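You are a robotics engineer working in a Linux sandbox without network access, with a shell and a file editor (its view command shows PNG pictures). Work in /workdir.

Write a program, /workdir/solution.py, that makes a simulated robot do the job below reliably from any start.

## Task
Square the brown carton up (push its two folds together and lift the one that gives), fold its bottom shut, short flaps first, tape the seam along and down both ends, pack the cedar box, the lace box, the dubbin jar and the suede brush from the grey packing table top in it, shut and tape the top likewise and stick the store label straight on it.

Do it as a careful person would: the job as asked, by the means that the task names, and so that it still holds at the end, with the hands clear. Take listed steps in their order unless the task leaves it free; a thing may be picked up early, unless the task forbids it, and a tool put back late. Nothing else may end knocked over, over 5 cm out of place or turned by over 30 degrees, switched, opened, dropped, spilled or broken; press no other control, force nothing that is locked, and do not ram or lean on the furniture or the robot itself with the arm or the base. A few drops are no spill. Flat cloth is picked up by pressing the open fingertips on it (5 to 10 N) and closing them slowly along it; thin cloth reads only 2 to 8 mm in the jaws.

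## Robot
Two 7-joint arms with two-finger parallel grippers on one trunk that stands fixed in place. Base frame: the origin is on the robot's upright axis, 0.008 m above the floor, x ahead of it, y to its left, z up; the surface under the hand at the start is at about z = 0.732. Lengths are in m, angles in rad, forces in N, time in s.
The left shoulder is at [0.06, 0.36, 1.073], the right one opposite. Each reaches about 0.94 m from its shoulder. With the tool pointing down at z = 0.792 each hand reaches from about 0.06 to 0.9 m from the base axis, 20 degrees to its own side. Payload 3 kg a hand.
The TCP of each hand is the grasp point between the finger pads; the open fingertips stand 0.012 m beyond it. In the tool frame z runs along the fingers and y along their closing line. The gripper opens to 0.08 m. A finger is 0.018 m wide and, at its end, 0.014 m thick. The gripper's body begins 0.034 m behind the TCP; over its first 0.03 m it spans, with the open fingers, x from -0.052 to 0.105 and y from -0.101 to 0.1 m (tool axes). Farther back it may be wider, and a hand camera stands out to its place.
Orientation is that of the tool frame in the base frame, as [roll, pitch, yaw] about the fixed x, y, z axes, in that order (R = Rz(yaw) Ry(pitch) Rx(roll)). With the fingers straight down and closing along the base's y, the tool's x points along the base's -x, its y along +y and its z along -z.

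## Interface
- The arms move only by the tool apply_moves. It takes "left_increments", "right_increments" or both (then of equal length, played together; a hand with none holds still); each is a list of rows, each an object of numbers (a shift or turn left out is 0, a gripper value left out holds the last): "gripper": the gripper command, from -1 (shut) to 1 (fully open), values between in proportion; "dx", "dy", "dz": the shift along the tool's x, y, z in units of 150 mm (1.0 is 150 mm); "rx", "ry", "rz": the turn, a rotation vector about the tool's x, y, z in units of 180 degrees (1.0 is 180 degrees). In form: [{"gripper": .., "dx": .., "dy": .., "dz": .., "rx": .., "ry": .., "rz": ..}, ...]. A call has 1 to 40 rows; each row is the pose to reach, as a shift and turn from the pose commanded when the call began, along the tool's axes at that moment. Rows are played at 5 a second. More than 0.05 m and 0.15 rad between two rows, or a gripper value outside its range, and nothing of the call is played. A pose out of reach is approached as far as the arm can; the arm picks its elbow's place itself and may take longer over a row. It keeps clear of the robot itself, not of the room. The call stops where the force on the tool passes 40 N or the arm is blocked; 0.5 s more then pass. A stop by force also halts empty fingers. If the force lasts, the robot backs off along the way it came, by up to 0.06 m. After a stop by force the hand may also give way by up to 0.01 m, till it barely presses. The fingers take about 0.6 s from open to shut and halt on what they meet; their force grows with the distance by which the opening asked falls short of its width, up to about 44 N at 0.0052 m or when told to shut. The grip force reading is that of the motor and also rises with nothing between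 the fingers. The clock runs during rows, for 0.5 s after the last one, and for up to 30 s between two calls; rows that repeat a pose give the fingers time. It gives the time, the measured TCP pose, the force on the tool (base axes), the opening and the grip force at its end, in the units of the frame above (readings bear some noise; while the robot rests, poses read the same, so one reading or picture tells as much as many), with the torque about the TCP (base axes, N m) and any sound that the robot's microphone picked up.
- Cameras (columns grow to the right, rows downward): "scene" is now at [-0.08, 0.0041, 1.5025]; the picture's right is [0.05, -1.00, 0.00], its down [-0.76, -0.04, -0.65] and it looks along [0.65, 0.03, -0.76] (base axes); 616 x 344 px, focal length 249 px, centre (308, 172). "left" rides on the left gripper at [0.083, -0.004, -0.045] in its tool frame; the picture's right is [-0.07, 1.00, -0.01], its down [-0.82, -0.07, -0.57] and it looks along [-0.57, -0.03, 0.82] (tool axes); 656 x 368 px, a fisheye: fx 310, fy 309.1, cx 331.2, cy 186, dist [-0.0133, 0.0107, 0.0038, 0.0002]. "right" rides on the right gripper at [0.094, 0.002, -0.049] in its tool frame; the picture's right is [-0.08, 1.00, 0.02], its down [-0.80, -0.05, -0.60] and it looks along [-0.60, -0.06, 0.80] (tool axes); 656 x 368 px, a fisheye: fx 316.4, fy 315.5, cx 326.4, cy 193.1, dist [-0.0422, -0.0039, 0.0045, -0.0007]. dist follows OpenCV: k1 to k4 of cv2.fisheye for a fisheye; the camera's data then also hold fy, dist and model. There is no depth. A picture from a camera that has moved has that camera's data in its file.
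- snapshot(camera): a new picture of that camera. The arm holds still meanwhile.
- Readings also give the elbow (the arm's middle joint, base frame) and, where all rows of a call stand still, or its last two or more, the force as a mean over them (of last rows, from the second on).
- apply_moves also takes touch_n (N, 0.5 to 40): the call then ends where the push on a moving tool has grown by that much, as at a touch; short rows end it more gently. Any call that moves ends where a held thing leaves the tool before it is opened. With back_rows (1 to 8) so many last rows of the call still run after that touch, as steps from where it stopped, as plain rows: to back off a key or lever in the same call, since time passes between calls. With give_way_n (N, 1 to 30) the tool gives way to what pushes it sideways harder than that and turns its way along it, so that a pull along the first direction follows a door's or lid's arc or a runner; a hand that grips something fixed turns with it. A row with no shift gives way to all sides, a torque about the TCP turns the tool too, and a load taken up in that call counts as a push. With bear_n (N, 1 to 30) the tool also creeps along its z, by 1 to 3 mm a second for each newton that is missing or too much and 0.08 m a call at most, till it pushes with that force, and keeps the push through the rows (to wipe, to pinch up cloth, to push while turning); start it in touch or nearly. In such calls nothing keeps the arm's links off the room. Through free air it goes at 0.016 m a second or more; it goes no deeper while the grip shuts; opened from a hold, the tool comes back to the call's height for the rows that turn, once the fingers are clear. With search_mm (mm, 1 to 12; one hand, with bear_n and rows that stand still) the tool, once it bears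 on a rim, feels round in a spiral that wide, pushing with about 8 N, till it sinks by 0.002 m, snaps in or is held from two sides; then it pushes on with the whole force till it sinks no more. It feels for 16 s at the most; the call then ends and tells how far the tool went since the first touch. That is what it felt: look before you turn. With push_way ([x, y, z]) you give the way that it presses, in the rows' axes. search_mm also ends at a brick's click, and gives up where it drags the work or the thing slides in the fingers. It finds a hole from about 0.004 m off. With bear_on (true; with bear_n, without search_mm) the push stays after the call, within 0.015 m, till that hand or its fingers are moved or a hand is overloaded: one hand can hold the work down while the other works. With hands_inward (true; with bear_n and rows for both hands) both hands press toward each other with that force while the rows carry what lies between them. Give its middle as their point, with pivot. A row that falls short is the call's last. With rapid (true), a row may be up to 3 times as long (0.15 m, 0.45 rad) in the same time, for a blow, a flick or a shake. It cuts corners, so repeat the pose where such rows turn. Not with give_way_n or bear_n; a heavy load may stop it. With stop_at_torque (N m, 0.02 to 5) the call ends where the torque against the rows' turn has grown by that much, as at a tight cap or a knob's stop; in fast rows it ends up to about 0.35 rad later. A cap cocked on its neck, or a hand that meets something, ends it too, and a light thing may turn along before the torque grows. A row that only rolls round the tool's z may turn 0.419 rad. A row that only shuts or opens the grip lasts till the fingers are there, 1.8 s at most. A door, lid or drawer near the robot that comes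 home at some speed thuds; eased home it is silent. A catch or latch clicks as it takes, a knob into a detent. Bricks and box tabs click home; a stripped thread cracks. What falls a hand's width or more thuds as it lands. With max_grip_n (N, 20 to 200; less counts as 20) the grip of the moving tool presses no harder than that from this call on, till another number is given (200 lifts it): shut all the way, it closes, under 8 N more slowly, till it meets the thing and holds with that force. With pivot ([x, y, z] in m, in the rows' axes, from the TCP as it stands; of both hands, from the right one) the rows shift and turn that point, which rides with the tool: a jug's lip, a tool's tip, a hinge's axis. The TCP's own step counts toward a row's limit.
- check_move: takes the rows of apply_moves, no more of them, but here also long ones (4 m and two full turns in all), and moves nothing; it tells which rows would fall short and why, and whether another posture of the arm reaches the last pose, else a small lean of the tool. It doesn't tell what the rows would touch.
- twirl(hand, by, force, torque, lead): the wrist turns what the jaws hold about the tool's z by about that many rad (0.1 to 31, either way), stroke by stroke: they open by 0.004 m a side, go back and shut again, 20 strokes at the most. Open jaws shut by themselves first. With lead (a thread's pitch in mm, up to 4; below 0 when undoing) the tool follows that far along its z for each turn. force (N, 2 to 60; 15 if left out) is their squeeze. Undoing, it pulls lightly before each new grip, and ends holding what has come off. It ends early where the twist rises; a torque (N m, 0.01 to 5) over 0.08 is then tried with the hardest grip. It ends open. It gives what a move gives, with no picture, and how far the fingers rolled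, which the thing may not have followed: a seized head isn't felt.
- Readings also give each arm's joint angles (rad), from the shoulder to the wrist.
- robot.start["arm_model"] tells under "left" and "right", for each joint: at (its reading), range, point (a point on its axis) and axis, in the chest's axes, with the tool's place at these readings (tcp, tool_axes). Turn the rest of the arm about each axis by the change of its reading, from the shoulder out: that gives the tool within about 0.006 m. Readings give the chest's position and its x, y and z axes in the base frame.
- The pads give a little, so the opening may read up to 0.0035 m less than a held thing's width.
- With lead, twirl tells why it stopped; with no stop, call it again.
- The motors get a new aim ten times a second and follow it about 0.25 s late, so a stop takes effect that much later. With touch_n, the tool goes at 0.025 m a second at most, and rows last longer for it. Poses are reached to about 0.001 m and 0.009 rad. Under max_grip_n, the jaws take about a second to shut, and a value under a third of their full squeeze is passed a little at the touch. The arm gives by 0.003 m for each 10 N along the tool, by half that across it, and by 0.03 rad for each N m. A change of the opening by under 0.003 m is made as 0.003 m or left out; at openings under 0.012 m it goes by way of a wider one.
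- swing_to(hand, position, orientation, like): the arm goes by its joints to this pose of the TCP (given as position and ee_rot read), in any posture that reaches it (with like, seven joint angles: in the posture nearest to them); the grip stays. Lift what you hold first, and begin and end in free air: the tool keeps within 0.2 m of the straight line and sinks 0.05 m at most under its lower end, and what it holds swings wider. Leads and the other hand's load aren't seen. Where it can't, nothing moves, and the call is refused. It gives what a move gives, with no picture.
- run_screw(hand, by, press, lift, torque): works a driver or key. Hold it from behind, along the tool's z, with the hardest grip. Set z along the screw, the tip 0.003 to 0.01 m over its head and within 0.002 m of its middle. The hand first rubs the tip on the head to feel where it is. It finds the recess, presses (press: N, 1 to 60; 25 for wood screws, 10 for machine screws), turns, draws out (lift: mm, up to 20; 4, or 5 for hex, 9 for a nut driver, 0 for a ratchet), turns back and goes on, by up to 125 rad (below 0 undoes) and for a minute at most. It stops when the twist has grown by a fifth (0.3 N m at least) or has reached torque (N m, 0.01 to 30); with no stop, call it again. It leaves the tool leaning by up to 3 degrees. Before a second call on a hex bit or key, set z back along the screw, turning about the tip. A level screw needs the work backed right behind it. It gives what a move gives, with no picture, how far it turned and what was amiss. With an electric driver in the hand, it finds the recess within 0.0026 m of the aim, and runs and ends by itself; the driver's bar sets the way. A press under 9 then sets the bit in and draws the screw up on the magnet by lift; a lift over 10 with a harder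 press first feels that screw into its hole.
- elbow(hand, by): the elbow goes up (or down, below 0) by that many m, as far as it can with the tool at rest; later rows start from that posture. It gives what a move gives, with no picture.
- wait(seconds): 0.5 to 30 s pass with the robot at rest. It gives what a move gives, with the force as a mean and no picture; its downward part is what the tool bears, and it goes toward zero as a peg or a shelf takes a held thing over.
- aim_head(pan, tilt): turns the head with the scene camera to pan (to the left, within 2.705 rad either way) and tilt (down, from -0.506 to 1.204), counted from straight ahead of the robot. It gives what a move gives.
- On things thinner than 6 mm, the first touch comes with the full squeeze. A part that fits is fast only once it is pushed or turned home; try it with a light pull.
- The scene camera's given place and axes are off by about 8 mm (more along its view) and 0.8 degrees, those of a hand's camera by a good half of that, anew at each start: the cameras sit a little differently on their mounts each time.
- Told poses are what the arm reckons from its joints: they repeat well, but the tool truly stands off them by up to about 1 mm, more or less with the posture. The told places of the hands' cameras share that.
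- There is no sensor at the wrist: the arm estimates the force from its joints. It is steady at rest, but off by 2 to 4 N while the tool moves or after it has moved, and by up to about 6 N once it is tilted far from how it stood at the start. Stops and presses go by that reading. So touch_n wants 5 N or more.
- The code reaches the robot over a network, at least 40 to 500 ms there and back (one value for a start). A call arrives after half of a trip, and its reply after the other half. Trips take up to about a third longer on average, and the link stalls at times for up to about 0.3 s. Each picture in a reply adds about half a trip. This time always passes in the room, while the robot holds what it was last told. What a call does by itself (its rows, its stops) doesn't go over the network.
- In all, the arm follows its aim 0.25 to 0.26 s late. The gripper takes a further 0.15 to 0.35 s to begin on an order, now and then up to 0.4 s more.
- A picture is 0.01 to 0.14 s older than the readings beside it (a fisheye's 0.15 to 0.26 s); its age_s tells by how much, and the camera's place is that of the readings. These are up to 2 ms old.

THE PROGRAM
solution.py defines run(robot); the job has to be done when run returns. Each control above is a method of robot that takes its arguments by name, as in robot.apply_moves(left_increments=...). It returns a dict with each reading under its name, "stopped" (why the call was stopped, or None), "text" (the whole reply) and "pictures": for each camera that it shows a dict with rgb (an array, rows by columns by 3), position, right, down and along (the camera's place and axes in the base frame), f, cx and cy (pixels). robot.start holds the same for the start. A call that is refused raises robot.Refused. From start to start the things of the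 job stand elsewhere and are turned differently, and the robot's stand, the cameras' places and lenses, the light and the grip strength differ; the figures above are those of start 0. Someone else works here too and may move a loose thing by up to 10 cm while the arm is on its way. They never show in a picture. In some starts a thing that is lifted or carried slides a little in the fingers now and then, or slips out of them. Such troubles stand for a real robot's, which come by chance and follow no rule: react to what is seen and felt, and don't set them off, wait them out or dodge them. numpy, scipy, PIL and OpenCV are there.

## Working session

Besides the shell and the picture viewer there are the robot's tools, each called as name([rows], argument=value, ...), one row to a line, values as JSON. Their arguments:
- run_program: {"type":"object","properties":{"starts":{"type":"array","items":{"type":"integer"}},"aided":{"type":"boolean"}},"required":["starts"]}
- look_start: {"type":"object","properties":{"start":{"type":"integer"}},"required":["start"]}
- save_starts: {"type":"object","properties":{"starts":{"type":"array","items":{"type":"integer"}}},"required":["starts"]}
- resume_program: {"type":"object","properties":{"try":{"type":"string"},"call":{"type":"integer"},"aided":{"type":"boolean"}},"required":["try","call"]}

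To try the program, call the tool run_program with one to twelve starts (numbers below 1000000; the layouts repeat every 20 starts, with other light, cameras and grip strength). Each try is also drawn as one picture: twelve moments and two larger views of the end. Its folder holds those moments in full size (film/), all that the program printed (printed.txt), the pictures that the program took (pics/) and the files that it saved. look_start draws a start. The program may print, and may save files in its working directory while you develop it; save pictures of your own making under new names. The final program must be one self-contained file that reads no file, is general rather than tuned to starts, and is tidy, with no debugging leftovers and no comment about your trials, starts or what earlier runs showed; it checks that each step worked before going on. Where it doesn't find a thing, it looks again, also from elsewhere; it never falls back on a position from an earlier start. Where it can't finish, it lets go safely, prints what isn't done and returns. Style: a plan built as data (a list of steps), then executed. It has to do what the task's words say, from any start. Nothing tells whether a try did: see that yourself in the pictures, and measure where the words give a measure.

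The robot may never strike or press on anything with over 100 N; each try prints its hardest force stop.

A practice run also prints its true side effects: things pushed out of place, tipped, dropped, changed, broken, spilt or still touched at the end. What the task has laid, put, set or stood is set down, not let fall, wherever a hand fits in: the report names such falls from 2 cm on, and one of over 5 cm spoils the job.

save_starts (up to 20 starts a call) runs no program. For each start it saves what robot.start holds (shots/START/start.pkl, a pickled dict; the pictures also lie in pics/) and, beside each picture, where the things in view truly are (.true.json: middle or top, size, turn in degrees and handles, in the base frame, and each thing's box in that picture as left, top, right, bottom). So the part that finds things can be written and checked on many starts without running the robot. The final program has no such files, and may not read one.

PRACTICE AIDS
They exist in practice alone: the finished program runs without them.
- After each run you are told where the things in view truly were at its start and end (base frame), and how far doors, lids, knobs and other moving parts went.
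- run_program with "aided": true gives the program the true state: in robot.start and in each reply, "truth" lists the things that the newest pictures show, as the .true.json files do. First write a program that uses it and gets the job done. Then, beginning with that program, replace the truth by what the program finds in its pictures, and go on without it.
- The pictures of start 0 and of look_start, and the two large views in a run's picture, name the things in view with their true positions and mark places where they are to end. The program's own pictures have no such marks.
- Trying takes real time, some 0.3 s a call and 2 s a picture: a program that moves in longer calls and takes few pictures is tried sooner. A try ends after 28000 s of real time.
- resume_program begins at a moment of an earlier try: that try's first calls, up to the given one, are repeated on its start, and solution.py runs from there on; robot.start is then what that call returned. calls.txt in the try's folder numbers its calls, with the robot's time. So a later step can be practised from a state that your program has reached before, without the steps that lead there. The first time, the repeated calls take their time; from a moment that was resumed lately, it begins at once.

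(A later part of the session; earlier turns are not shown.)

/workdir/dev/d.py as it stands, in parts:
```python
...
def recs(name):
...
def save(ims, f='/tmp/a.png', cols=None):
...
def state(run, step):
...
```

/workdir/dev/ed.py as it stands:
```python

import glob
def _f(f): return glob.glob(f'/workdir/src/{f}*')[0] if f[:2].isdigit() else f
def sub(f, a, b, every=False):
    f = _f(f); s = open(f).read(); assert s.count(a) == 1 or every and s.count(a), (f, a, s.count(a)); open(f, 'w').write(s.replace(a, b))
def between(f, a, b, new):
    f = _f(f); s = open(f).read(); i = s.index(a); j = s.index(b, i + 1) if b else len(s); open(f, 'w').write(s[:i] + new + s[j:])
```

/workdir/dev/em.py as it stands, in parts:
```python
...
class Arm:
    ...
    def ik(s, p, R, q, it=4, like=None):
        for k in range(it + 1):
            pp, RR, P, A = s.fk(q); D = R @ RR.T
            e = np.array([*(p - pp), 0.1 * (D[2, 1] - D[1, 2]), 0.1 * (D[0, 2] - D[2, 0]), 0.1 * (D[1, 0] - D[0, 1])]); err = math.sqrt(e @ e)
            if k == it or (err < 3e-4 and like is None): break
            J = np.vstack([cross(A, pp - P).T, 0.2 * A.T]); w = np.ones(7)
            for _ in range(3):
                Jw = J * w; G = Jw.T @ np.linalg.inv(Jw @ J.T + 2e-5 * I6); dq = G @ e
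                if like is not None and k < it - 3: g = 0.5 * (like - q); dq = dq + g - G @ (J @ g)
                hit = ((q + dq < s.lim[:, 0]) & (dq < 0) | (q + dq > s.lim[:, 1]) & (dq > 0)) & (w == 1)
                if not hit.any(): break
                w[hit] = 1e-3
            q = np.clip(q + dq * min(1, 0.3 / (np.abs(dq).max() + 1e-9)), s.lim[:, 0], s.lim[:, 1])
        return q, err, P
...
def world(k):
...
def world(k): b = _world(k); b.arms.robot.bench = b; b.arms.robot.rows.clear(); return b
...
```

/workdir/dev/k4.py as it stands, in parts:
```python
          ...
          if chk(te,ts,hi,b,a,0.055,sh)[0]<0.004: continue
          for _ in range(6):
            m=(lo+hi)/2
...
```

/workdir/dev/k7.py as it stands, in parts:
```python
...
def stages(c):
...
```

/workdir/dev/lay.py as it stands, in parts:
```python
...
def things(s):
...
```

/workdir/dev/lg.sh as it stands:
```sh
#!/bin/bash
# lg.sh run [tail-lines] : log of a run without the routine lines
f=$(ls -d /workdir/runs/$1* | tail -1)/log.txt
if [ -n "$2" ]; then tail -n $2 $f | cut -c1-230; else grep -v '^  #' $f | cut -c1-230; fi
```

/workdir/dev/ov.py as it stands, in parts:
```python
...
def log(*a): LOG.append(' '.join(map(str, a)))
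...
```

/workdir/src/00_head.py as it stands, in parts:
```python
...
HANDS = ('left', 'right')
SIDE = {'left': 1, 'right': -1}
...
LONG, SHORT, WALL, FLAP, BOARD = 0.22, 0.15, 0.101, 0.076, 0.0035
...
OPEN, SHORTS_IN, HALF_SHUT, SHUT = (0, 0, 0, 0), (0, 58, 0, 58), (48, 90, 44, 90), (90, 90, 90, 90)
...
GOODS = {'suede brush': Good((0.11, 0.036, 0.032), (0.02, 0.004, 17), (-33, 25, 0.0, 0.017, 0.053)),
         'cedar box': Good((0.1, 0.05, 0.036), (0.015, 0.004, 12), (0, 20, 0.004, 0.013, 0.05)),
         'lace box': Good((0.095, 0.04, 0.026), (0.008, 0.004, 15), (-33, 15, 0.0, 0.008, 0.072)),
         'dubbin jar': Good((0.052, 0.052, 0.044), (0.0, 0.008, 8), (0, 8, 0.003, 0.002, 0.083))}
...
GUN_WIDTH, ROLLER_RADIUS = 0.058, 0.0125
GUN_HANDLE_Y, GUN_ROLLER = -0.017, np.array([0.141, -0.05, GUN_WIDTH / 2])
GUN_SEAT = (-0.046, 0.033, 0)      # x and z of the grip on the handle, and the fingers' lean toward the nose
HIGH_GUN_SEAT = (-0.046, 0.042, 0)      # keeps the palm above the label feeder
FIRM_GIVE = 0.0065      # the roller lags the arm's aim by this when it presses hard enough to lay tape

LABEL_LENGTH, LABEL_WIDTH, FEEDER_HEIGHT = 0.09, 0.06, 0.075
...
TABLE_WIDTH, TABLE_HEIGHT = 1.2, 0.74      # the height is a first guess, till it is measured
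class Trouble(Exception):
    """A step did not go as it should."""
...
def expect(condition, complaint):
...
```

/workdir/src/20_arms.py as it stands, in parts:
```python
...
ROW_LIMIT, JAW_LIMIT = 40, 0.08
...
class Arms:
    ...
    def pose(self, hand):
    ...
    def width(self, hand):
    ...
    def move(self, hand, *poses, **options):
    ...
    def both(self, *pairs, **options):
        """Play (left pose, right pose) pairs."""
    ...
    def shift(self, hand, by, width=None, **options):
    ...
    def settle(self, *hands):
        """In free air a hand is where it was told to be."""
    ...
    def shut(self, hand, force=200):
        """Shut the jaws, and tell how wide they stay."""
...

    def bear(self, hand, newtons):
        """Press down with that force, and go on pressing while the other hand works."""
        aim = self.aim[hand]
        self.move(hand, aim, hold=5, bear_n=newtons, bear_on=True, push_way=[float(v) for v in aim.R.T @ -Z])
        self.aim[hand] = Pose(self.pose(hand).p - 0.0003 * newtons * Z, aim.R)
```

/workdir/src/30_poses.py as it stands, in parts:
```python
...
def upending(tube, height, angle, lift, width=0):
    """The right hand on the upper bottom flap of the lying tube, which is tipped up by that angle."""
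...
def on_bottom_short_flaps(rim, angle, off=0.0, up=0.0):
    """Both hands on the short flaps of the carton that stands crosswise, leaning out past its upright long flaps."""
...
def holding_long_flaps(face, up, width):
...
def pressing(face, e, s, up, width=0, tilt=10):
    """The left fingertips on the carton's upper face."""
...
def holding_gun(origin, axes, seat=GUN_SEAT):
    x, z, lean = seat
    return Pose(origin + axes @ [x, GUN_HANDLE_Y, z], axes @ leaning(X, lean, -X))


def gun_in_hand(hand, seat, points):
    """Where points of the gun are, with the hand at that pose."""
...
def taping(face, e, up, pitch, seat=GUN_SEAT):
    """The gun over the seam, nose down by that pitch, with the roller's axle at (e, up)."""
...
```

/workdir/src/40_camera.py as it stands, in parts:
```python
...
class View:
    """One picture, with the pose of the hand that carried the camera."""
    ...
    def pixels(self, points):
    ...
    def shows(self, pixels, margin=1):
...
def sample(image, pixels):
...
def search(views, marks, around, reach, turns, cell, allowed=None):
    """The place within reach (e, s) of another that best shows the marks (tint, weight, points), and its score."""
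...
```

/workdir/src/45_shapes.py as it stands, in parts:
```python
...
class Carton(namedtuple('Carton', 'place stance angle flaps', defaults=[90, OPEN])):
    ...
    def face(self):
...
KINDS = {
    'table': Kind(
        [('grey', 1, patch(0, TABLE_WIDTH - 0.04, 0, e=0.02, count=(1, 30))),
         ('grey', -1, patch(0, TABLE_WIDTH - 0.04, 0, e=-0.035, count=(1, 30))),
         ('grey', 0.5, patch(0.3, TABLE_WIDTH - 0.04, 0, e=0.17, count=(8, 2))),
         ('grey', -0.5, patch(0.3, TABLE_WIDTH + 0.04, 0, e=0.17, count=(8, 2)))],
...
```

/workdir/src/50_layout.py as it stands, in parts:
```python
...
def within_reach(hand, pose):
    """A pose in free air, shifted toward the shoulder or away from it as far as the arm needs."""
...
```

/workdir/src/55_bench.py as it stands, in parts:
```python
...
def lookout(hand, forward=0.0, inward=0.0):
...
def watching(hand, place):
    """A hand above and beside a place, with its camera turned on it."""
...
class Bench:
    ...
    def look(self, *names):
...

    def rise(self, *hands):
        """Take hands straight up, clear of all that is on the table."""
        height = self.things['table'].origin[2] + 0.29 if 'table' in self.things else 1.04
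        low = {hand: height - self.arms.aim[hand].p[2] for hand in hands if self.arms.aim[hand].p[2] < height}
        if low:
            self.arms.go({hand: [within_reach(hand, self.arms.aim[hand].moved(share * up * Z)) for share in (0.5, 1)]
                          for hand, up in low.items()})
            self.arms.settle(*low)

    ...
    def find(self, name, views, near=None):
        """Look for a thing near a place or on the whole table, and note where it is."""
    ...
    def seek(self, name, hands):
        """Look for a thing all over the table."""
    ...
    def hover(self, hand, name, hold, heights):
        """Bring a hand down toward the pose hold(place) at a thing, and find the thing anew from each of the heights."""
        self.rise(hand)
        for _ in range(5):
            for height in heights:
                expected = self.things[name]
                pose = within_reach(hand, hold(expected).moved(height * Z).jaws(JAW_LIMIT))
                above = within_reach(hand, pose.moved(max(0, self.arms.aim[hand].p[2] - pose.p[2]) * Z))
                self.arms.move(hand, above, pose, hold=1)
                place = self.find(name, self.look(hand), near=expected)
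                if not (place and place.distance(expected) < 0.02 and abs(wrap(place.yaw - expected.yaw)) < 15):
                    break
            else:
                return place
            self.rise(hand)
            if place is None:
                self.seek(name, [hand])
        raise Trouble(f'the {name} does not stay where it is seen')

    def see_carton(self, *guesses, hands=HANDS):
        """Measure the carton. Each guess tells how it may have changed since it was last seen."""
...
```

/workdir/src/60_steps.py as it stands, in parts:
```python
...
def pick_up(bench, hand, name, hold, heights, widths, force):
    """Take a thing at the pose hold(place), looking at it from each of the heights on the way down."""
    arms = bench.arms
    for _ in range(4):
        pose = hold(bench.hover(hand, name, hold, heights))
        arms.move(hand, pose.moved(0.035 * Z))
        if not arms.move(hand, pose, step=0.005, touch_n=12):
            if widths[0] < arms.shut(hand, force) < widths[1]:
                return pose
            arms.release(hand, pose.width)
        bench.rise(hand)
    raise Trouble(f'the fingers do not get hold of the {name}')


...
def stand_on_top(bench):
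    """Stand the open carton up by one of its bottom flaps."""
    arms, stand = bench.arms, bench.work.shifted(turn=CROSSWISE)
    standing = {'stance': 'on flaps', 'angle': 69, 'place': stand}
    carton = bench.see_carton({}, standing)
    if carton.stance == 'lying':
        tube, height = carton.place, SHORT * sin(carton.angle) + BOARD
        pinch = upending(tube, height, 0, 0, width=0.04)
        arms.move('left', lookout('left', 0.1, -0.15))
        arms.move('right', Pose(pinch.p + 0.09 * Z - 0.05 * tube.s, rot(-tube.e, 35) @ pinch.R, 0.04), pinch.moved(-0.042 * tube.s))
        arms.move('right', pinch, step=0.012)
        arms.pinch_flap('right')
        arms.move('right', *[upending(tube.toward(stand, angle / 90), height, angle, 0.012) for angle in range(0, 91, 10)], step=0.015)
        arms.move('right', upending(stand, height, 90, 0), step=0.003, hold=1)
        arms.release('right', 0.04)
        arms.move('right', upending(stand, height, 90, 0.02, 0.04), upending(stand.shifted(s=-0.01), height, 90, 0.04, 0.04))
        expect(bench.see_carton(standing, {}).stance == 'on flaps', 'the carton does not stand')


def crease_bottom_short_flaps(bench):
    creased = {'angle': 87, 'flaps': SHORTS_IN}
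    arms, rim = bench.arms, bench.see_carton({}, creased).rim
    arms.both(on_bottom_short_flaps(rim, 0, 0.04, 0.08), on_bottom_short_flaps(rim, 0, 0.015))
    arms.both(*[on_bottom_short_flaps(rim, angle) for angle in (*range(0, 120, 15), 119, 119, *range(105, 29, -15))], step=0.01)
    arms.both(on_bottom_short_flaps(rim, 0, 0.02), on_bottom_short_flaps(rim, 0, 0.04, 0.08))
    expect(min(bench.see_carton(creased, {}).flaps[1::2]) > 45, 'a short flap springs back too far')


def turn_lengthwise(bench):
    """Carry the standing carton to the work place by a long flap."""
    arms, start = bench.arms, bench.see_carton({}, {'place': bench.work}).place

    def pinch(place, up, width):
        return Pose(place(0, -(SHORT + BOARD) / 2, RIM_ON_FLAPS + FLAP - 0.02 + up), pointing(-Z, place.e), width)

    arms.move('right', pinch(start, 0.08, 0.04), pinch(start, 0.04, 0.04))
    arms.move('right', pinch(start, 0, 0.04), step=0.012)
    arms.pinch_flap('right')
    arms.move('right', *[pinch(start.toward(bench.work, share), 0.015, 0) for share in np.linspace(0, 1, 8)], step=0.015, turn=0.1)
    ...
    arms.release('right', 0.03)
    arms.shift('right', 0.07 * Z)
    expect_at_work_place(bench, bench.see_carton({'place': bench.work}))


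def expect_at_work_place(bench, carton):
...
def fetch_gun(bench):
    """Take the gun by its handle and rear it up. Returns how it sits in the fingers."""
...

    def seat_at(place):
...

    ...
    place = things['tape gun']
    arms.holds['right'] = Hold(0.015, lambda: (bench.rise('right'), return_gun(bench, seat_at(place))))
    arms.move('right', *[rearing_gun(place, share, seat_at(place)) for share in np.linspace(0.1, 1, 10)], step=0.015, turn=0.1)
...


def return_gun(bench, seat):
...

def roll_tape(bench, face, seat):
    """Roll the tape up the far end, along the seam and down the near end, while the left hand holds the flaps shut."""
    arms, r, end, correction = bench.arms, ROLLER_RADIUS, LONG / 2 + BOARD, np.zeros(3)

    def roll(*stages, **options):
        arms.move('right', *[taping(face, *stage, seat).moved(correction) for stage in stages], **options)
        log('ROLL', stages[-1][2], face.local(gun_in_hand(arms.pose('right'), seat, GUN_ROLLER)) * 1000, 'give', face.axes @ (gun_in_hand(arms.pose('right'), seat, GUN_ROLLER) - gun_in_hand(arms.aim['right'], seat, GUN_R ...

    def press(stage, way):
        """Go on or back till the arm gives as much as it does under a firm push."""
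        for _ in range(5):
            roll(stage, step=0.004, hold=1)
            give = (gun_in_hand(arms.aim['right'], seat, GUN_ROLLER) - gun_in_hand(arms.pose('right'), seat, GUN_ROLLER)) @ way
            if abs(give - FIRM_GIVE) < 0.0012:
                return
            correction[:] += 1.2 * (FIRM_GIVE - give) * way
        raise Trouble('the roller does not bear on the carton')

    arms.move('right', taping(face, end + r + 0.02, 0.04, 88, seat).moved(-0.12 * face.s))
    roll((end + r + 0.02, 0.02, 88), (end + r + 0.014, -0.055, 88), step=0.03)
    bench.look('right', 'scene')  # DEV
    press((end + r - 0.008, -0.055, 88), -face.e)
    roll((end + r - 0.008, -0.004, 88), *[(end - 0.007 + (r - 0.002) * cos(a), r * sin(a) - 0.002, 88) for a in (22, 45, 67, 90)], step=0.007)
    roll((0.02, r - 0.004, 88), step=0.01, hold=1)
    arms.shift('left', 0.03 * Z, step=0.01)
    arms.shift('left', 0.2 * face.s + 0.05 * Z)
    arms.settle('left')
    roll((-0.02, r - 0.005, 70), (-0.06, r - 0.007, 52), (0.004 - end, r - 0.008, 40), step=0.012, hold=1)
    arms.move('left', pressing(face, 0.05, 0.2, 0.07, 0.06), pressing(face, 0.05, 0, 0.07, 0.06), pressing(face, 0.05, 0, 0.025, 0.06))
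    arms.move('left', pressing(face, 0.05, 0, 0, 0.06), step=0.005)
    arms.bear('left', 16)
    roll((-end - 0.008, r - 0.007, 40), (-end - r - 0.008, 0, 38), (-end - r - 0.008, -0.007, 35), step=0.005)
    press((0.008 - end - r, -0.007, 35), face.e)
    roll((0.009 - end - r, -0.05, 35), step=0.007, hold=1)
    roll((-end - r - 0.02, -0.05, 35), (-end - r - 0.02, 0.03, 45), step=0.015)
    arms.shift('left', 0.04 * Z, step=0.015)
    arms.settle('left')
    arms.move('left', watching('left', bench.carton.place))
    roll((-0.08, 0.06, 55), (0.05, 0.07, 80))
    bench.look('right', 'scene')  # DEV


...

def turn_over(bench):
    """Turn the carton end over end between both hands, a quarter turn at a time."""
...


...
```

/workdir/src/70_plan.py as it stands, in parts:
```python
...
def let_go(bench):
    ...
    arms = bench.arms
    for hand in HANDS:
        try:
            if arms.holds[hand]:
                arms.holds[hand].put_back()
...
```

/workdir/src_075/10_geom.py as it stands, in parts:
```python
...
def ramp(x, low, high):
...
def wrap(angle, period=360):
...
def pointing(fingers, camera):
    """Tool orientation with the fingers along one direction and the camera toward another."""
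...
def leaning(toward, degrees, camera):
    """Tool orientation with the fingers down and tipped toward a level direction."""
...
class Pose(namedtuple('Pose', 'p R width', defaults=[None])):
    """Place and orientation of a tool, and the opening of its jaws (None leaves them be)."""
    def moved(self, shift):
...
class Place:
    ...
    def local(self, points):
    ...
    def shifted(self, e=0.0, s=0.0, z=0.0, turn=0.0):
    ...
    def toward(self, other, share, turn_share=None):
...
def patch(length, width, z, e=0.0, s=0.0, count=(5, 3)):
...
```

View /tmp/a.png

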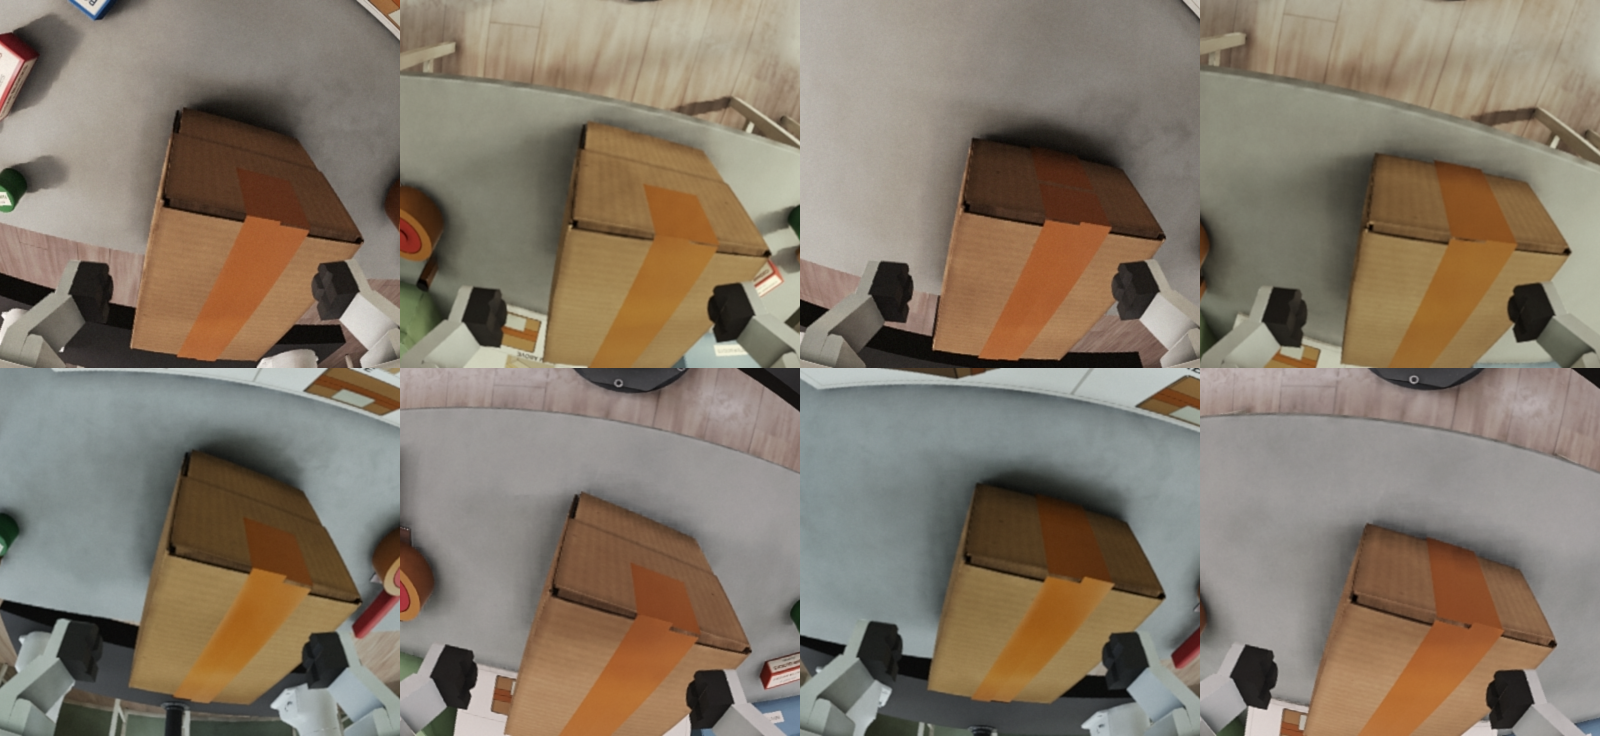

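```bash
cd /workdir && for k in 107 117; do bash dev/lg.sh 083_start$k | grep -E '^STEP|^CARTON|^LABEL' | awk '/^STEP 7/{f=1} f' | sed -E 's/ @[0-9]+//; s/agr//; s/tilt [0-9]+//' | awk '/^STEP/{printf "%s %s ", $1, $2; next} {print}' | cut -c1-150; done; cat > /tmp/t.py <<'EOF'
exec(open('/workdir/dev/d.py').read())
ims=[]
for k in (107,117):
    R=recs(f'083_start{k}')
    for st in (11,12,13,14):
        r=[x for x in R if x['tag']==st][-1]
        ims+=[r['pic']['rgb'][:,130:530]]
    c=state(f'083_start{k}',15)['carton'].place
    for n in GOODS:
        t=r['truth'].get(n); print(k,n,t and (c.local(t['centre'])*1000).round(), t and (round(wrap(t['yaw']-c.yaw,180)), t['tilt']))
save(ims,cols=4)
EOF
python3 /tmp/t.py
```

```text
STEP 7 CARTON on flaps [0.584 0.035] 0.0 90.0 [ 1 60 -3 45]  0.76 0.67 | true [0.582 0.04  0.863] yaw 3.0  bw=93 lbf=56 lw=87 rbf=60 rw=87
CARTON on flaps [0.569 0.027] -0.4 89.2 [59 90 36 90]  0.76 0.60 | true [0.571 0.026 0.863] yaw 0.0  bbf=44 bw=91 fbf=52 ftf=2 lbf=88 lw=89 rbf=88 rw=
STEP 8 CARTON on flaps [0.569 0.025] -0.7 89.0 [52 90 37 90]  0.74 0.60 | true [0.571 0.026 0.863] yaw 0.0  bbf=44 bw=91 fbf=52 ftf=2 lbf=88 lw=89 rbf
CARTON on flaps [0.572 0.023] -0.8 89.7 [90 90 90 90]  0.70 0.60 0.70 0.60 | true [0.573 0.026 0.863] yaw 0.0  bbf=90 bw=91 fbf=90 lbf=90 lw=89 rbf=90
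STEP 9 CARTON on flaps [0.571 0.023] -0.7 88.9 [90 90 91 90]  0.76 0.29 | true [0.573 0.026 0.863] yaw 0.0  bbf=90 bw=91 fbf=90 lbf=90 lw=89 rbf=90 rw
CARTON upright [0.581 0.041] 3.1 90.3 [ 1  2  2 -1]  0.76 0.29 | true [0.58  0.041 0.789] yaw -177.0  bbf=90 bw=91 fbf=90 lbf=90 lw=89 rw=89
STEP 10 CARTON upright [0.582 0.042] 3.1 90.3 [ 1  2  2 -2]  0.77 0.51 | true [0.58  0.041 0.789] yaw -177.0  bw=91 lbf=90 lw=89 rw=89
CARTON upright [0.58  0.041] 3.3 91.3 [-51   3 -48  -2]  0.82 0.67 | true [0.579 0.041 0.789] yaw -176.0  bbf=90 btf=-50 bw=91 fbf=90 ftf=-49 lw=89 rb
STEP 11 CARTON upright [0.58  0.042] 3.4 91.3 [-51   3 -50  -1]  0.92 | true [0.579 0.041 0.789] yaw -176.0  btf=-50 bw=91 ftf=-49 lbf=90 lw=89 rbf=90
STEP 12 CARTON upright [0.581 0.042] 3.3 91.2 [-51   3 -49  -1]  0.92 | true [0.579 0.041 0.789] yaw -176.0  btf=-49 bw=91 ftf=-49 lw=89 rw=89
STEP 13 CARTON upright [0.581 0.042] 3.3 91.3 [-51   3 -49  -1]  0.93 | true [0.579 0.041 0.789] yaw -176.0  btf=-50 bw=91 ftf=-49 lw=89 rw=89
STEP 14 CARTON upright [0.584 0.041] 3.2 91.4 [-51   3 -49  -1]  0.92 | true [0.582 0.041 0.789] yaw -177.0  bbf=90 btf=-49 bw=91 ftf=-49 lbf=90 lw=89
STEP 15 CARTON upright [0.584 0.04 ] 3.1 91.4 [-50   2 -49  -2]  0.83 0.65 | true [0.582 0.041 0.789] yaw -177.0  bbf=90 btf=-49 bw=91 fbf=90 ftf=-49 
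CARTON upright [0.583 0.039] 3.5 91.8 [-48  60 -48  61]  0.85 0.59 | true [0.583 0.041 0.789] yaw -176.0  bbf=90 btf=-49 bw=91 fbf=90 ftf=-49 lbf=90 l
STEP 16 CARTON upright [0.582 0.04 ] 3.4 92.5 [-49  63 -48  62]  0.77 0.58 | true [0.583 0.041 0.789] yaw -176.0  bbf=90 btf=-49 bw=91 fbf=90 ftf=-49 
CARTON upright [0.583 0.04 ] 3.3 92.9 [47 90 43 90]  0.76 0.31 | true [0.583 0.04  0.789] yaw -177.0  btf=40 bw=91 ftf=48 ltf=88 lw=89 rtf=87 rw=89
STEP 17 CARTON upright [0.583 0.04 ] 3.3 93.1 [47 90 42 90]  0.75 0.55 | true [0.583 0.04  0.789] yaw -177.0  btf=40 bw=91 ftf=48 ltf=88 lw=89 rtf=87 
CARTON upright [0.584 0.037] 2.3 93.0 [90 90 90 90]  0.81 0.77 | true [0.583 0.039 0.789] yaw -177.0  btf=90 bw=91 ftf=90 ltf=90 lw=89 rtf=90 rw=89
STEP 18 CARTON upright [0.583 0.037] 2.4 91.9 [90 90 90 90]  0.84 | true [0.583 0.039 0.789] yaw -177.0  btf=90 bw=91 ftf=90 ltf=90 lw=89 rtf=90 rw=89
LABEL 0.5392920970916748 0.8051948051948052 [ 0.001 -0.006 -0.002] -1.0313819963413262 true [-0.001 -0.005 -0.001] -0.3954006059173878 [0.865, 0.876]
LABEL 0.6187366247177124 0.7866666666666666 [ 0.001  0.001 -0.003] -0.07754625655803826 true [-0.001  0.001 -0.   ] 0.6045993940826122 [0.865, 0.876]
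LABEL 0.822993278503418 1.0 [-0.003 -0.001 -0.001] 0.3798071679256343 true [-0.007 -0.002 -0.   ] 0.6045993940826122 [0.841, 0.841]
STEP 19 
STEP 7 CARTON on flaps [0.487 0.108] 0.2 87.3 [-3 62  0 64]  0.80 0.72 | true [0.489 0.11  0.866] yaw 0.0  bw=93 lbf=61 lw=87 rbf=61 rw=87
CARTON on flaps [0.493 0.098] 0.4 86.9 [60 90 45 90]  0.84 0.60 | true [0.493 0.098 0.866] yaw 0.0  bbf=45 bw=92 fbf=52 ftf=2 lbf=89 lw=88 rbf=89 rw=8
STEP 8 CARTON on flaps [0.491 0.098] 0.5 88.3 [59 90 45 90]  0.83 0.70 | true [0.493 0.098 0.866] yaw 0.0  bbf=45 bw=92 fbf=52 ftf=2 lbf=89 lw=88 rbf=
CARTON on flaps [0.493 0.097] 0.8 88.2 [90 90 90 90]  0.82 0.73 | true [0.494 0.097 0.866] yaw 1.0  bbf=90 bw=93 fbf=90 lbf=90 lw=87 rbf=90 rw=87
STEP 9 CARTON on flaps [0.493 0.097] 0.9 88.1 [90 90 90 90]  0.84 0.37 | true [0.494 0.097 0.866] yaw 1.0  bbf=90 bw=93 fbf=90 lbf=90 lw=87 rbf=90 rw=
CARTON upright [0.488 0.11 ] -1.1 92.3 [0 1 1 1]  0.84 0.28 | true [0.489 0.111 0.792] yaw 179.0  bbf=90 bw=92 fbf=90 lw=88 rw=88
STEP 10 CARTON upright [0.488 0.11 ] -1.1 92.2 [1 1 2 1]  0.83 0.61 | true [0.489 0.111 0.792] yaw 179.0  bbf=90 bw=92 fbf=90 lw=88 rw=88
CARTON upright [0.487 0.109] -1.2 92.7 [-50   1 -50   1]  0.91 0.72 | true [0.487 0.11  0.792] yaw 179.0  bbf=90 btf=-50 bw=92 fbf=90 ftf=-50 lw=88 rw
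STEP 11 CARTON upright [0.487 0.109] -1.3 92.5 [-51   2 -49   1]  0.91 | true [0.488 0.11  0.792] yaw 179.0  btf=-50 fbf=90 ftf=-50 lbf=90 lw=88 rbf=9
STEP 12 CARTON upright [0.487 0.109] -1.3 92.5 [-51   2 -49   0]  0.92 | true [0.488 0.11  0.792] yaw 179.0  btf=-50 fbf=90 ftf=-50 lw=88 rw=88
STEP 13 CARTON upright [0.486 0.109] -1.4 92.6 [-51   1 -49   1]  0.91 | true [0.487 0.11  0.792] yaw 179.0  btf=-49 fbf=90 ftf=-50 lbf=90 lw=88 rbf=9
STEP 14 CARTON upright [0.492 0.108] -1.3 92.6 [-51   2 -49   0]  0.89 | true [0.492 0.109 0.792] yaw 179.0  bbf=90 btf=-49 bw=92 fbf=90 ftf=-50 lbf=9
STEP 15 CARTON upright [0.492 0.108] -1.1 92.7 [-50   1 -50   0]  0.91 0.74 | true [0.492 0.109 0.792] yaw 179.0  bbf=90 btf=-49 bw=92 fbf=90 ftf=-50 
CARTON upright [0.491 0.108] -0.9 92.6 [-50  59 -50  62]  0.96 0.73 | true [0.492 0.11  0.792] yaw 179.0  bbf=90 btf=-49 bw=92 fbf=90 ftf=-50 lbf=90 l
STEP 16 CARTON upright [0.491 0.108] -1.0 92.3 [-50  60 -49  62]  0.93 0.50 | true [0.492 0.11  0.792] yaw 179.0  bbf=90 btf=-49 bw=92 fbf=90 ftf=-50 
CARTON upright [0.49  0.107] -0.9 92.5 [49 90 43 90]  0.86 0.44 | true [0.492 0.109 0.792] yaw 179.0  bbf=90 btf=41 bw=92 ftf=48 lbf=90 ltf=89 lw=88 r
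STEP 17 CARTON upright [0.49  0.107] -0.8 92.6 [49 90 43 90]  0.85 0.69 | true [0.492 0.109 0.792] yaw 179.0  btf=41 bw=92 ftf=48 lbf=90 ltf=89 rtf=88
CARTON upright [0.493 0.107] -0.7 92.6 [90 90 90 90]  0.95 0.93 | true [0.494 0.108 0.792] yaw 179.0  btf=90 bw=92 ftf=90 ltf=90 lw=88 rtf=90 rw=88
STEP 18 CARTON upright [0.493 0.107] -0.7 92.7 [90 90 90 90]  0.96 | true [0.494 0.108 0.792] yaw 179.0  btf=90 bw=92 ftf=90 ltf=90 lw=88 rtf=90 rw=88
LABEL 0.4762122631072998 0.8 [-0.001 -0.008  0.001] -0.7152914740539216 true [ 0.002 -0.006 -0.   ] -0.32542337785218933 [0.87, 0.881]
LABEL 0.5764877200126648 0.8116883116883117 [ 0.    -0.     0.001] 0.1216491248686431 true [0.004 0.001 0.001] -0.32542337785218933 [0.87, 0.881]
LABEL 0.6310480833053589 1.0 [-0.003 -0.001  0.   ] 0.1782727842252539 true [-0.001 -0.    -0.   ] 0.6745766221478107 [0.844, 0.845]
STEP 19 
107 suede brush [-60.   6.  24.] (87, 0)
107 cedar box [ 7.  3. 23.] (-89, 0)
107 lace box [-56.   3.  53.] (-88, 0)
107 dubbin jar [ 6.  5. 63.] (-85, 0)
117 suede brush [-55.   3.  24.] (89, 0)
117 cedar box [ 6.  5. 23.] (88, 0)
117 lace box [-50.   2.  53.] (89, 0)
117 dubbin jar [ 5.  5. 63.] (69, 0)
```

View /tmp/a.png

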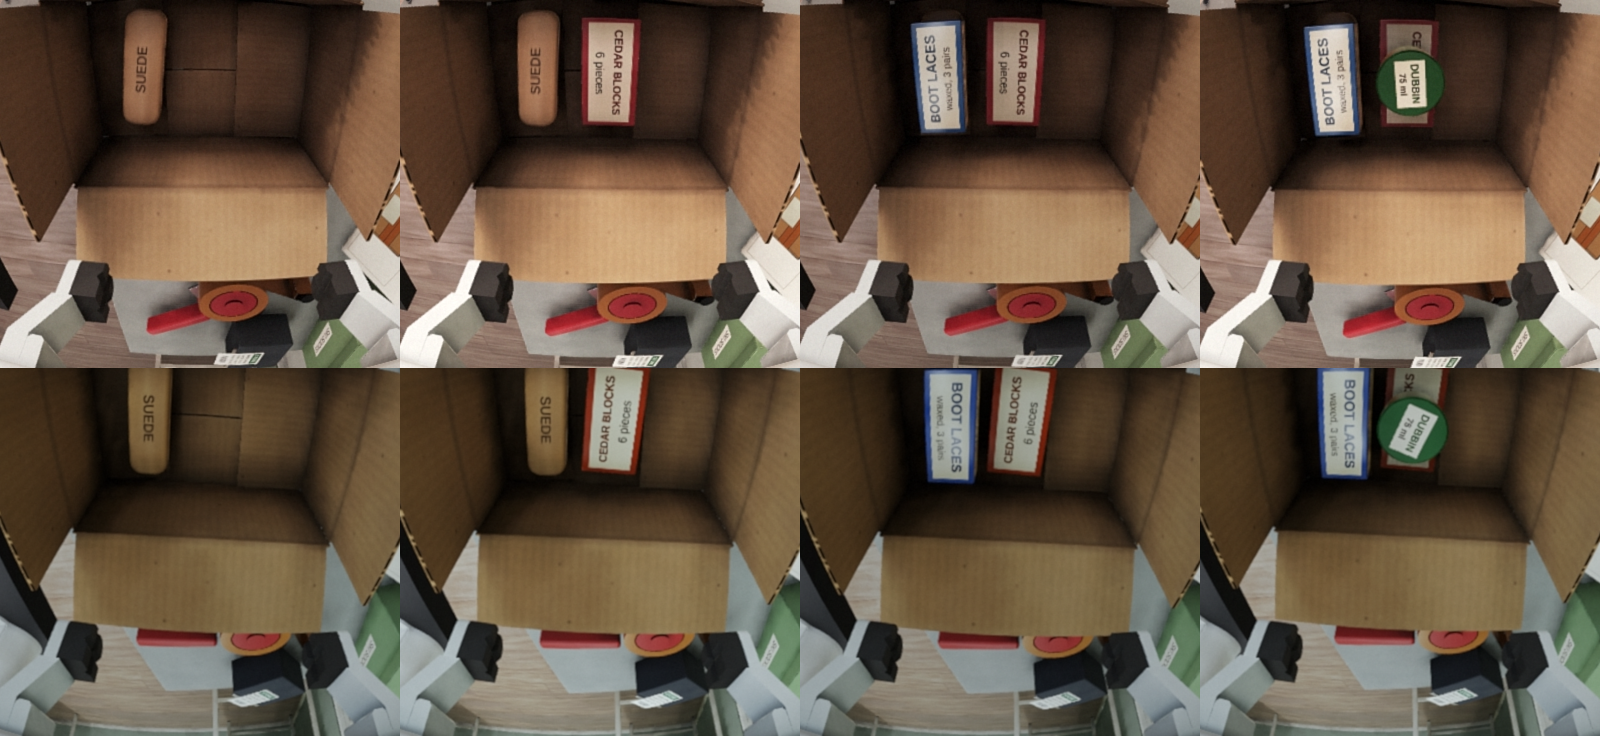

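```bash
cd /workdir && cat > /tmp/t.py <<'EOF'
exec(open('/workdir/dev/d.py').read())
np.set_printoptions(precision=2, linewidth=220)
def vs(run,R):
    S=state(run,'end'); return [View(S['cameras'][r['cam']], r['pic'], r['tool'] and Pose(*r['tool'])) for r in R]
def strip(view, face, stations, mid=0.0):
    def depth(offsets):
        px = view.pixels(face.world(stations[:, None] + (np.array(offsets)[:,None]+mid) * Y))
        return np.median(np.log(sample(view.rgb[..., 0], px) / sample(view.rgb[..., 2], px)), axis=1)
    return depth(np.linspace(-0.017, 0.017, 12)) - depth(np.outer([-1, 1], np.linspace(0.032, 0.046, 6)).ravel())
for k in (107,117):
    run=f'083_start{k}'; R=recs(run)
    for st in (8,17):
        V=vs(run,[x for x in R if x['tag']==st][-3:-1]); face=state(run,st+1)['carton'].face
        for v,side in zip(V,(1,-1)):
            P=np.array([(side*(LONG/2+BOARD),0,-d) for d in np.arange(0.072,0.011,-0.01)]+[(side*e,0,0) for e in np.arange(0.1,-0.03,-0.0125)])
            print(k,st,side,strip(v,face,P))
    for st,n in zip((11,12,13,14),GOODS):
        c=state(run,st+1)['carton'].place
        out=[]
        for st2 in (11,12,13,14):
            V=vs(run,[x for x in R if x['tag']==st2][-1:])
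            z={'suede brush':.007,'cedar box':.005,'lace box':.039,'dubbin jar':.041}[n]
            kind=KINDS[n]; p,sc=search(V,kind.marks,c.shifted(z=z),(0.09,0.05),range(0,180,10),kind.cell)
            out.append(f'{sc:.2f} {(c.local(p.origin)[:2]*1000).round()}')
        print(n,out)
EOF
python3 /tmp/t.py
```

```text
107 8 1 [-0.    0.02  0.32  0.34  0.37  0.35  0.36  0.51  0.52  0.53  0.55  0.57  0.58  0.56  0.56  0.54  0.53  0.51]
107 8 -1 [-0.01  0.15  0.6   0.61  0.62  0.63  0.64  0.52  0.53  0.55  0.57  0.6   0.59  0.59  0.58  0.58  0.56  0.54]
107 17 1 [0.39 0.4  0.42 0.25 0.35 0.36 0.42 0.49 0.51 0.51 0.55 0.55 0.55 0.54 0.52 0.52 0.51 0.46]
107 17 -1 [0.52 0.56 0.57 0.57 0.6  0.59 0.61 0.57 0.59 0.59 0.62 0.64 0.65 0.63 0.62 0.58 0.56 0.54]
suede brush ['0.09 [-55.   0.]', '0.13 [5. 5.]', '0.16 [5. 5.]', '0.07 [ 10. -20.]']
cedar box ['0.01 [-55.  30.]', '0.43 [5. 0.]', '0.55 [10. -0.]', '0.31 [10. -0.]']
lace box ['0.00 [-90. -50.]', '0.00 [-90. -50.]', '0.49 [-50.   0.]', '0.44 [-50.   0.]']
dubbin jar ['0.00 [-90. -50.]', '0.00 [-90. -50.]', '0.00 [-90. -25.]', '0.78 [5. 0.]']
117 8 1 [-0.    0.34  0.56  0.63  0.62  0.65  0.68  0.76  0.79  0.91  0.96  0.99  0.98  0.95  0.88  0.8   0.71  0.52]
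117 8 -1 [0.01 0.32 0.5  0.54 0.53 0.55 0.57 0.51 0.56 0.61 0.64 0.65 0.67 0.65 0.64 0.63 0.6  0.57]
117 17 1 [0.81 0.69 0.67 0.69 0.68 0.68 0.71 0.78 0.93 1.   1.05 1.04 0.97 0.94 0.85 0.83 0.76 0.64]
117 17 -1 [0.5  0.51 0.53 0.54 0.55 0.57 0.59 0.55 0.59 0.62 0.64 0.66 0.68 0.67 0.64 0.63 0.59 0.56]
suede brush ['0.37 [-50.   0.]', '0.37 [5. 5.]', '0.48 [5. 5.]', '0.15 [15.  5.]']
cedar box ['0.05 [60. 30.]', '0.51 [5. 5.]', '0.56 [10.  5.]', '0.30 [10.  5.]']
lace box ['0.00 [-90. -50.]', '0.00 [-90. -50.]', '0.43 [-45.  -0.]', '0.44 [-45.  -0.]']
dubbin jar ['0.00 [-90. -50.]', '0.00 [-90. -50.]', '0.00 [-90. -15.]', '0.81 [5. 5.]']
```

```bash
cd /workdir && cp -r src src_083 && cat > /tmp/e.py <<'EOF'
exec(open('dev/ed.py').read())
# upending higher
sub('60', "upending(tube.toward(stand, angle / 90), height, angle, 0.012) for angle in range(0, 91, 10)], step=0.015)\n",
 "upending(tube.toward(stand, angle / 90), height, angle, 0.012 + 0.055 * ramp(angle, 0, 40))\n                             for angle in range(0, 91, 10)], upending(stand, height, 90, 0.012), step=0.015)\n")
# short flaps
between('60', "def crease_bottom_short_flaps", "def turn_lengthwise", '''def crease_bottom_short_flaps(bench):
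    arms, rim = bench.arms, bench.see_carton().rim
    arms.both(on_bottom_short_flaps(rim, 0, 0.04, 0.08), on_bottom_short_flaps(rim, 0, 0.015))
    arms.both(*[on_bottom_short_flaps(rim, angle) for angle in (*range(0, 120, 15), 119, 119, *range(105, 29, -15))], step=0.01)
    arms.both(on_bottom_short_flaps(rim, 0, 0.02), on_bottom_short_flaps(rim, 0, 0.04, 0.08))
    carton = bench.see_carton({'angle': 87, 'flaps': SHORTS_IN}, {'angle': 75, 'flaps': SHORTS_IN})
    expect(carton.angle > 81, 'the short flaps do not hold the carton square')


''')
sub('60', "expect_at_work_place(bench, bench.see_carton({'place': bench.work}))", "expect_at_work_place(bench, bench.see_carton({'place': bench.work, 'flaps': SHORTS_IN}))")
# taping
sub('00', "FIRM_GIVE = 0.0065      # the roller lags the arm's aim by this when it presses hard enough to lay tape\n", "GUN_LEVERAGE = 7      # when the gun twists in the jaws, its roller yields so many times as far as they open\n")
sub('60', "lambda: (bench.rise('right'), return_gun(bench, seat_at(place)))", "lambda: (bench.rise('right', height=0.44), return_gun(bench, seat_at(place)))")
sub('55', '''    def rise(self, *hands):
        """Take hands straight up, clear of all that is on the table."""
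        height = self.things['table'].origin[2] + 0.29 if 'table' in self.things else 1.04
''', '''    def rise(self, *hands, height=0.29):
        """Take hands straight up, clear of all that is on the table."""
        height += self.things['table'].origin[2] if 'table' in self.things else TABLE_HEIGHT
''')
between('60', "def roll_tape", "def turn_over", '''def roll_tape(bench, face, seat):
    """Roll the tape up the far end, along the seam and down the near end, while the left hand holds the flaps shut."""
    arms, r, end = bench.arms, ROLLER_RADIUS, LONG / 2 + BOARD
    correction, handle_width = np.zeros(3), arms.width('right')

    def roller(pose):
        return gun_in_hand(pose, seat, GUN_ROLLER)

    def roll(*stages, **options):
        arms.move('right', *[taping(face, *stage, seat).moved(correction) for stage in stages], **options)
        log('ROLL', stages[-1][2], face.local(roller(arms.pose('right'))) * 1000, 'give', face.axes @ (roller(arms.pose('right')) - roller(arms.aim['right'])) * 1000, 'corr', face.axes @ correction * 1000, seat)  # DEV

    def press(stage, way, lag):
        """Go on or back till the carton holds the roller back by that much."""
        for _ in range(6):
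            roll(stage, step=0.004, hold=1)
            missing = lag - (roller(arms.aim['right']) - roller(arms.pose('right'))) @ way - GUN_LEVERAGE * (arms.width('right') - handle_width)
            if abs(missing) < 0.0012:
                return
            correction[:] += missing * way
        raise Trouble('the roller does not bear on the carton')

    arms.move('right', taping(face, end + r + 0.02, 0.04, 88, seat).moved(-0.12 * face.s))
    roll((end + r + 0.02, 0.02, 88), (end + r + 0.014, -0.055, 88), step=0.03)
    bench.look('right', 'scene')  # DEV
    press((end + r - 0.008, -0.055, 88), -face.e, 0.0065)
    roll((end + r - 0.008, -0.003, 88), (end + r - 0.003, 0.008, 88), (end + 0.005, r + 0.01, 88), (end - 0.004, r + 0.01, 88), step=0.007)
    roll((end - 0.004, r + 0.002, 88), step=0.003)
    arms.bear('right', 6, stay=False)
    slid = face.local(roller(arms.pose('right')))[2] - r
    expect(abs(slid) < 0.025, 'the gun has shifted in the fingers')
    seat = (seat[0] - slid, seat[1])
    roll((end - 0.01, r - 0.004, 88), (0.02, r - 0.004, 88), step=0.01, hold=1)
    arms.shift('left', 0.03 * Z, step=0.01)
    arms.shift('left', 0.2 * face.s + 0.05 * Z)
    arms.settle('left')
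    roll((-0.02, r - 0.005, 70), (-0.06, r - 0.006, 52), (0.004 - end, r - 0.007, 40), step=0.012, hold=1)
    arms.move('left', pressing(face, 0.05, 0.2, 0.07, 0.06), pressing(face, 0.05, 0, 0.07, 0.06), pressing(face, 0.05, 0, 0.025, 0.06))
    arms.move('left', pressing(face, 0.05, 0, 0, 0.06), step=0.005)
    arms.bear('left', 16)
    roll((-end - 0.008, r - 0.007, 40), (-end - r - 0.008, 0, 38), (-end - r - 0.008, -0.007, 35), step=0.005)
    press((0.008 - end - r, -0.007, 35), face.e, 0.0052)
    roll((0.009 - end - r, -0.05, 35), step=0.007, hold=1)
    roll((-end - r - 0.02, -0.05, 35), (-end - r - 0.02, 0.03, 45), step=0.015)
    arms.shift('left', 0.04 * Z, step=0.015)
    arms.settle('left')
    arms.move('left', watching('left', bench.carton.place))
    roll((-0.08, 0.06, 55), (0.05, 0.07, 80))
    bench.look('right', 'scene')  # DEV
    return seat


def tape_seen(views, face, points):
    """The share of points along the seam where the colour differs from that of the board on both sides."""
    across = np.linspace([-0.046, -0.017, 0.032], [-0.032, 0.017, 0.046], 8)
    differences = []
    for view in views:
        pixels = view.pixels(face.world(np.reshape(points, (-1, 1, 1, 3)) + across[..., None] * Y))
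        colours = np.log(np.median([sample(channel, pixels) for channel in cv2.split(view.rgb)], axis=2))
        differences.append(np.linalg.norm(np.diff(colours), axis=0).min(1) * view.shows(pixels).all((1, 2)))
    log('TAPE', np.max(differences, axis=0).round(2))  # DEV
    return np.mean(np.max(differences, axis=0) > 0.13)


def tape_seam(bench):
    arms, face = bench.arms, bench.see_carton({'flaps': HALF_SHUT}, {'flaps': SHUT}).face
    arms.both((holding_long_flaps(face, 0.1, JAW_LIMIT), lookout('right', 0.12, 0.1)))
    arms.move('left', holding_long_flaps(face, 0.06, JAW_LIMIT))
    arms.move('left', *[holding_long_flaps(face, up, width) for up, width in ((0.02, 0.08), (0.014, 0.065), (0.01, 0.05), (0.006, 0.035))], step=0.008)
    arms.move('left', holding_long_flaps(face, -0.003, 0.035), step=0.003)
    arms.bear('left', 14)
    seat = fetch_gun(bench)
    arms.shift('right', 0.1 * Z)
    return_gun(bench, roll_tape(bench, face, seat))
    face = bench.see_carton({'flaps': SHUT}).face
    arms.both([within_reach(hand, Pose(face(0.135 * side, 0.06 * side, 0.08), pointing(-Z, side * (face.e + 0.25 * face.s))))
               for hand, side in SIDE.items()], hold=1)
    views = bench.look(*HANDS)
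    expect(tape_seen(views, face, patch(LONG - 0.02, 0, 0, count=(17, 1))) > 0.9, 'the seam is not taped all along')
    for view, side in zip(views, (1, -1)):
        down_end = [(side * (LONG / 2 + BOARD), 0, -down) for down in (0.012, 0.02, 0.028, 0.036)]
        expect(tape_seen([view], face, down_end) > 0.9, 'the tape does not run down both ends')


''')
sub('20', '''    def bear(self, hand, newtons):
        """Press down with that force, and go on pressing while the other hand works."""''', '''    def bear(self, hand, newtons, stay=True):
        """Press down with that force; it stays on while the other hand works."""''')
sub('20', "bear_on=True,", "bear_on=stay,")
sub('00', "GUN_SEAT = (-0.046, 0.033, 0)      # x and z of the grip on the handle, and the fingers' lean toward the nose", "GUN_SEAT = (-0.046, 0.033)           # x and z of the grip on the handle")
sub('00', "HIGH_GUN_SEAT = (-0.046, 0.042, 0)", "HIGH_GUN_SEAT = (-0.046, 0.042)")
sub('30', '''    x, z, lean = seat
    return Pose(origin + axes @ [x, GUN_HANDLE_Y, z], axes @ leaning(X, lean, -X))''', '''    return Pose(origin + axes @ [seat[0], GUN_HANDLE_Y, seat[1]], axes @ pointing(-Z, -X))''')
# packing
sub('00', "(-33, 15, 0.0, 0.008, 0.072)", "(-33, 15, -0.004, 0.008, 0.072)")
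sub('55', '''            self.rise(hand)
            if place is None:
                self.seek(name, [hand])''', '''            self.rise(hand)
            if not self.find(name, self.look(hand), near=expected):
                self.seek(name, [hand])''')
sub('70', "for _ in range(3):", "for _ in range(6):")
sub('70', '''    for hand in HANDS:
        try:
            if arms.holds''', '''    for hand in reversed(HANDS):
        try:
            if arms.holds''')
sub('70', "bench.rise(hand)", "bench.rise(hand, height=0.35)")
EOF
python3 /tmp/e.py; bash dev/lg.sh 083_start111 | awk '/^STEP 1 /{f=1} /^STEP 2/{f=0} f' | cut -c1-120;  bash dev/lg.sh 083_start114 | awk '/^STEP 1 /{f=1} /^STEP 2/{f=0} f' | cut -c1-120
```

```text
STEP 1 make room on the table @15
FIND lace box [ 0.612  0.335 40.368] [0.79 0.74] [ 1. -2.]
FIND lace box [  0.614   0.365 -48.079] [0.28 0.34] [43. -9.]
FAIL Trouble('the hand has no room at the lace box') [1870, 1406, 1392, 1370, 1356, 1336, 1252, 1353, 66]
STEP 1 make room on the table @26
FIND lace box [   0.571    0.375 -137.946] [0.84 0.6 ] [0. 1.]
FAIL Trouble('the hand has no room at the lace box') [1870, 1406, 1392, 1370, 1356, 1336, 1252, 1353, 66]
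STEP 1 make room on the table @35
FIND suede brush [  0.72    0.473 -82.898] [0.98 0.6 ] [-1.  1.]
FIND suede brush [  0.72    0.473 -83.199] [0.97 0.4 ] [-1.  1.]
FIND suede brush [  0.658   0.483 -86.937] [0.98 0.75] [-1.  0.]
FIND lace box [   0.571    0.373 -138.176] [0.8  0.62] [-0. -1.]
FIND lace box [   0.571    0.374 -138.101] [0.77 0.49] [ 0. -0.]
FIND lace box [   0.567    0.353 -138.149] [0.86 0.62] [ 2. -4.]
FIND lace box [   0.565    0.358 -138.177] [0.81 0.9 ] [-0.  1.]
FIND lace box [   0.565    0.359 -138.153] [0.79 0.82] [0. 2.]
FIND lace box [  0.536   0.535 210.313] [0.83 0.84] [-1.  0.]
STEP 1 make room on the table @15
FIND suede brush [0.584 0.231 9.057] [0.98 0.73] [1. 1.]
FIND suede brush [0.583 0.23  9.   ] [0.96 0.77] [0. 0.]
FIND suede brush [ 0.451  0.352 -2.112] [0.98 0.73] [-0.  1.]
FIND dubbin jar [ 0.423  0.099 12.344] [0.96 0.72] [-1.  1.]
FIND dubbin jar [0.423 0.098 6.207] [0.94 0.66] [-1.  0.]
FIND dubbin jar [ 0.411 -0.166  4.139] [0.93 0.89] [-1.  1.]
FIND lace box [  0.765   0.241 -57.061] [0.65 0.53] [-1. -2.]
FIND lace box [  0.764   0.241 -57.02 ] [0.58 0.48] [-2. -2.]
FIND lace box [  0.737   0.246 -56.161] [0.85 0.66] [ 0. -2.]
FIND lace box [  0.738   0.247 -56.516] [0.79 0.78] [ 1. -1.]
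FIND lace box [  0.738   0.247 -56.512] [0.61 0.43] [ 1. -1.]
FIND lace box [ 0.455  0.431 -2.501] [0.83 1.  ] [ 2. -1.]
```

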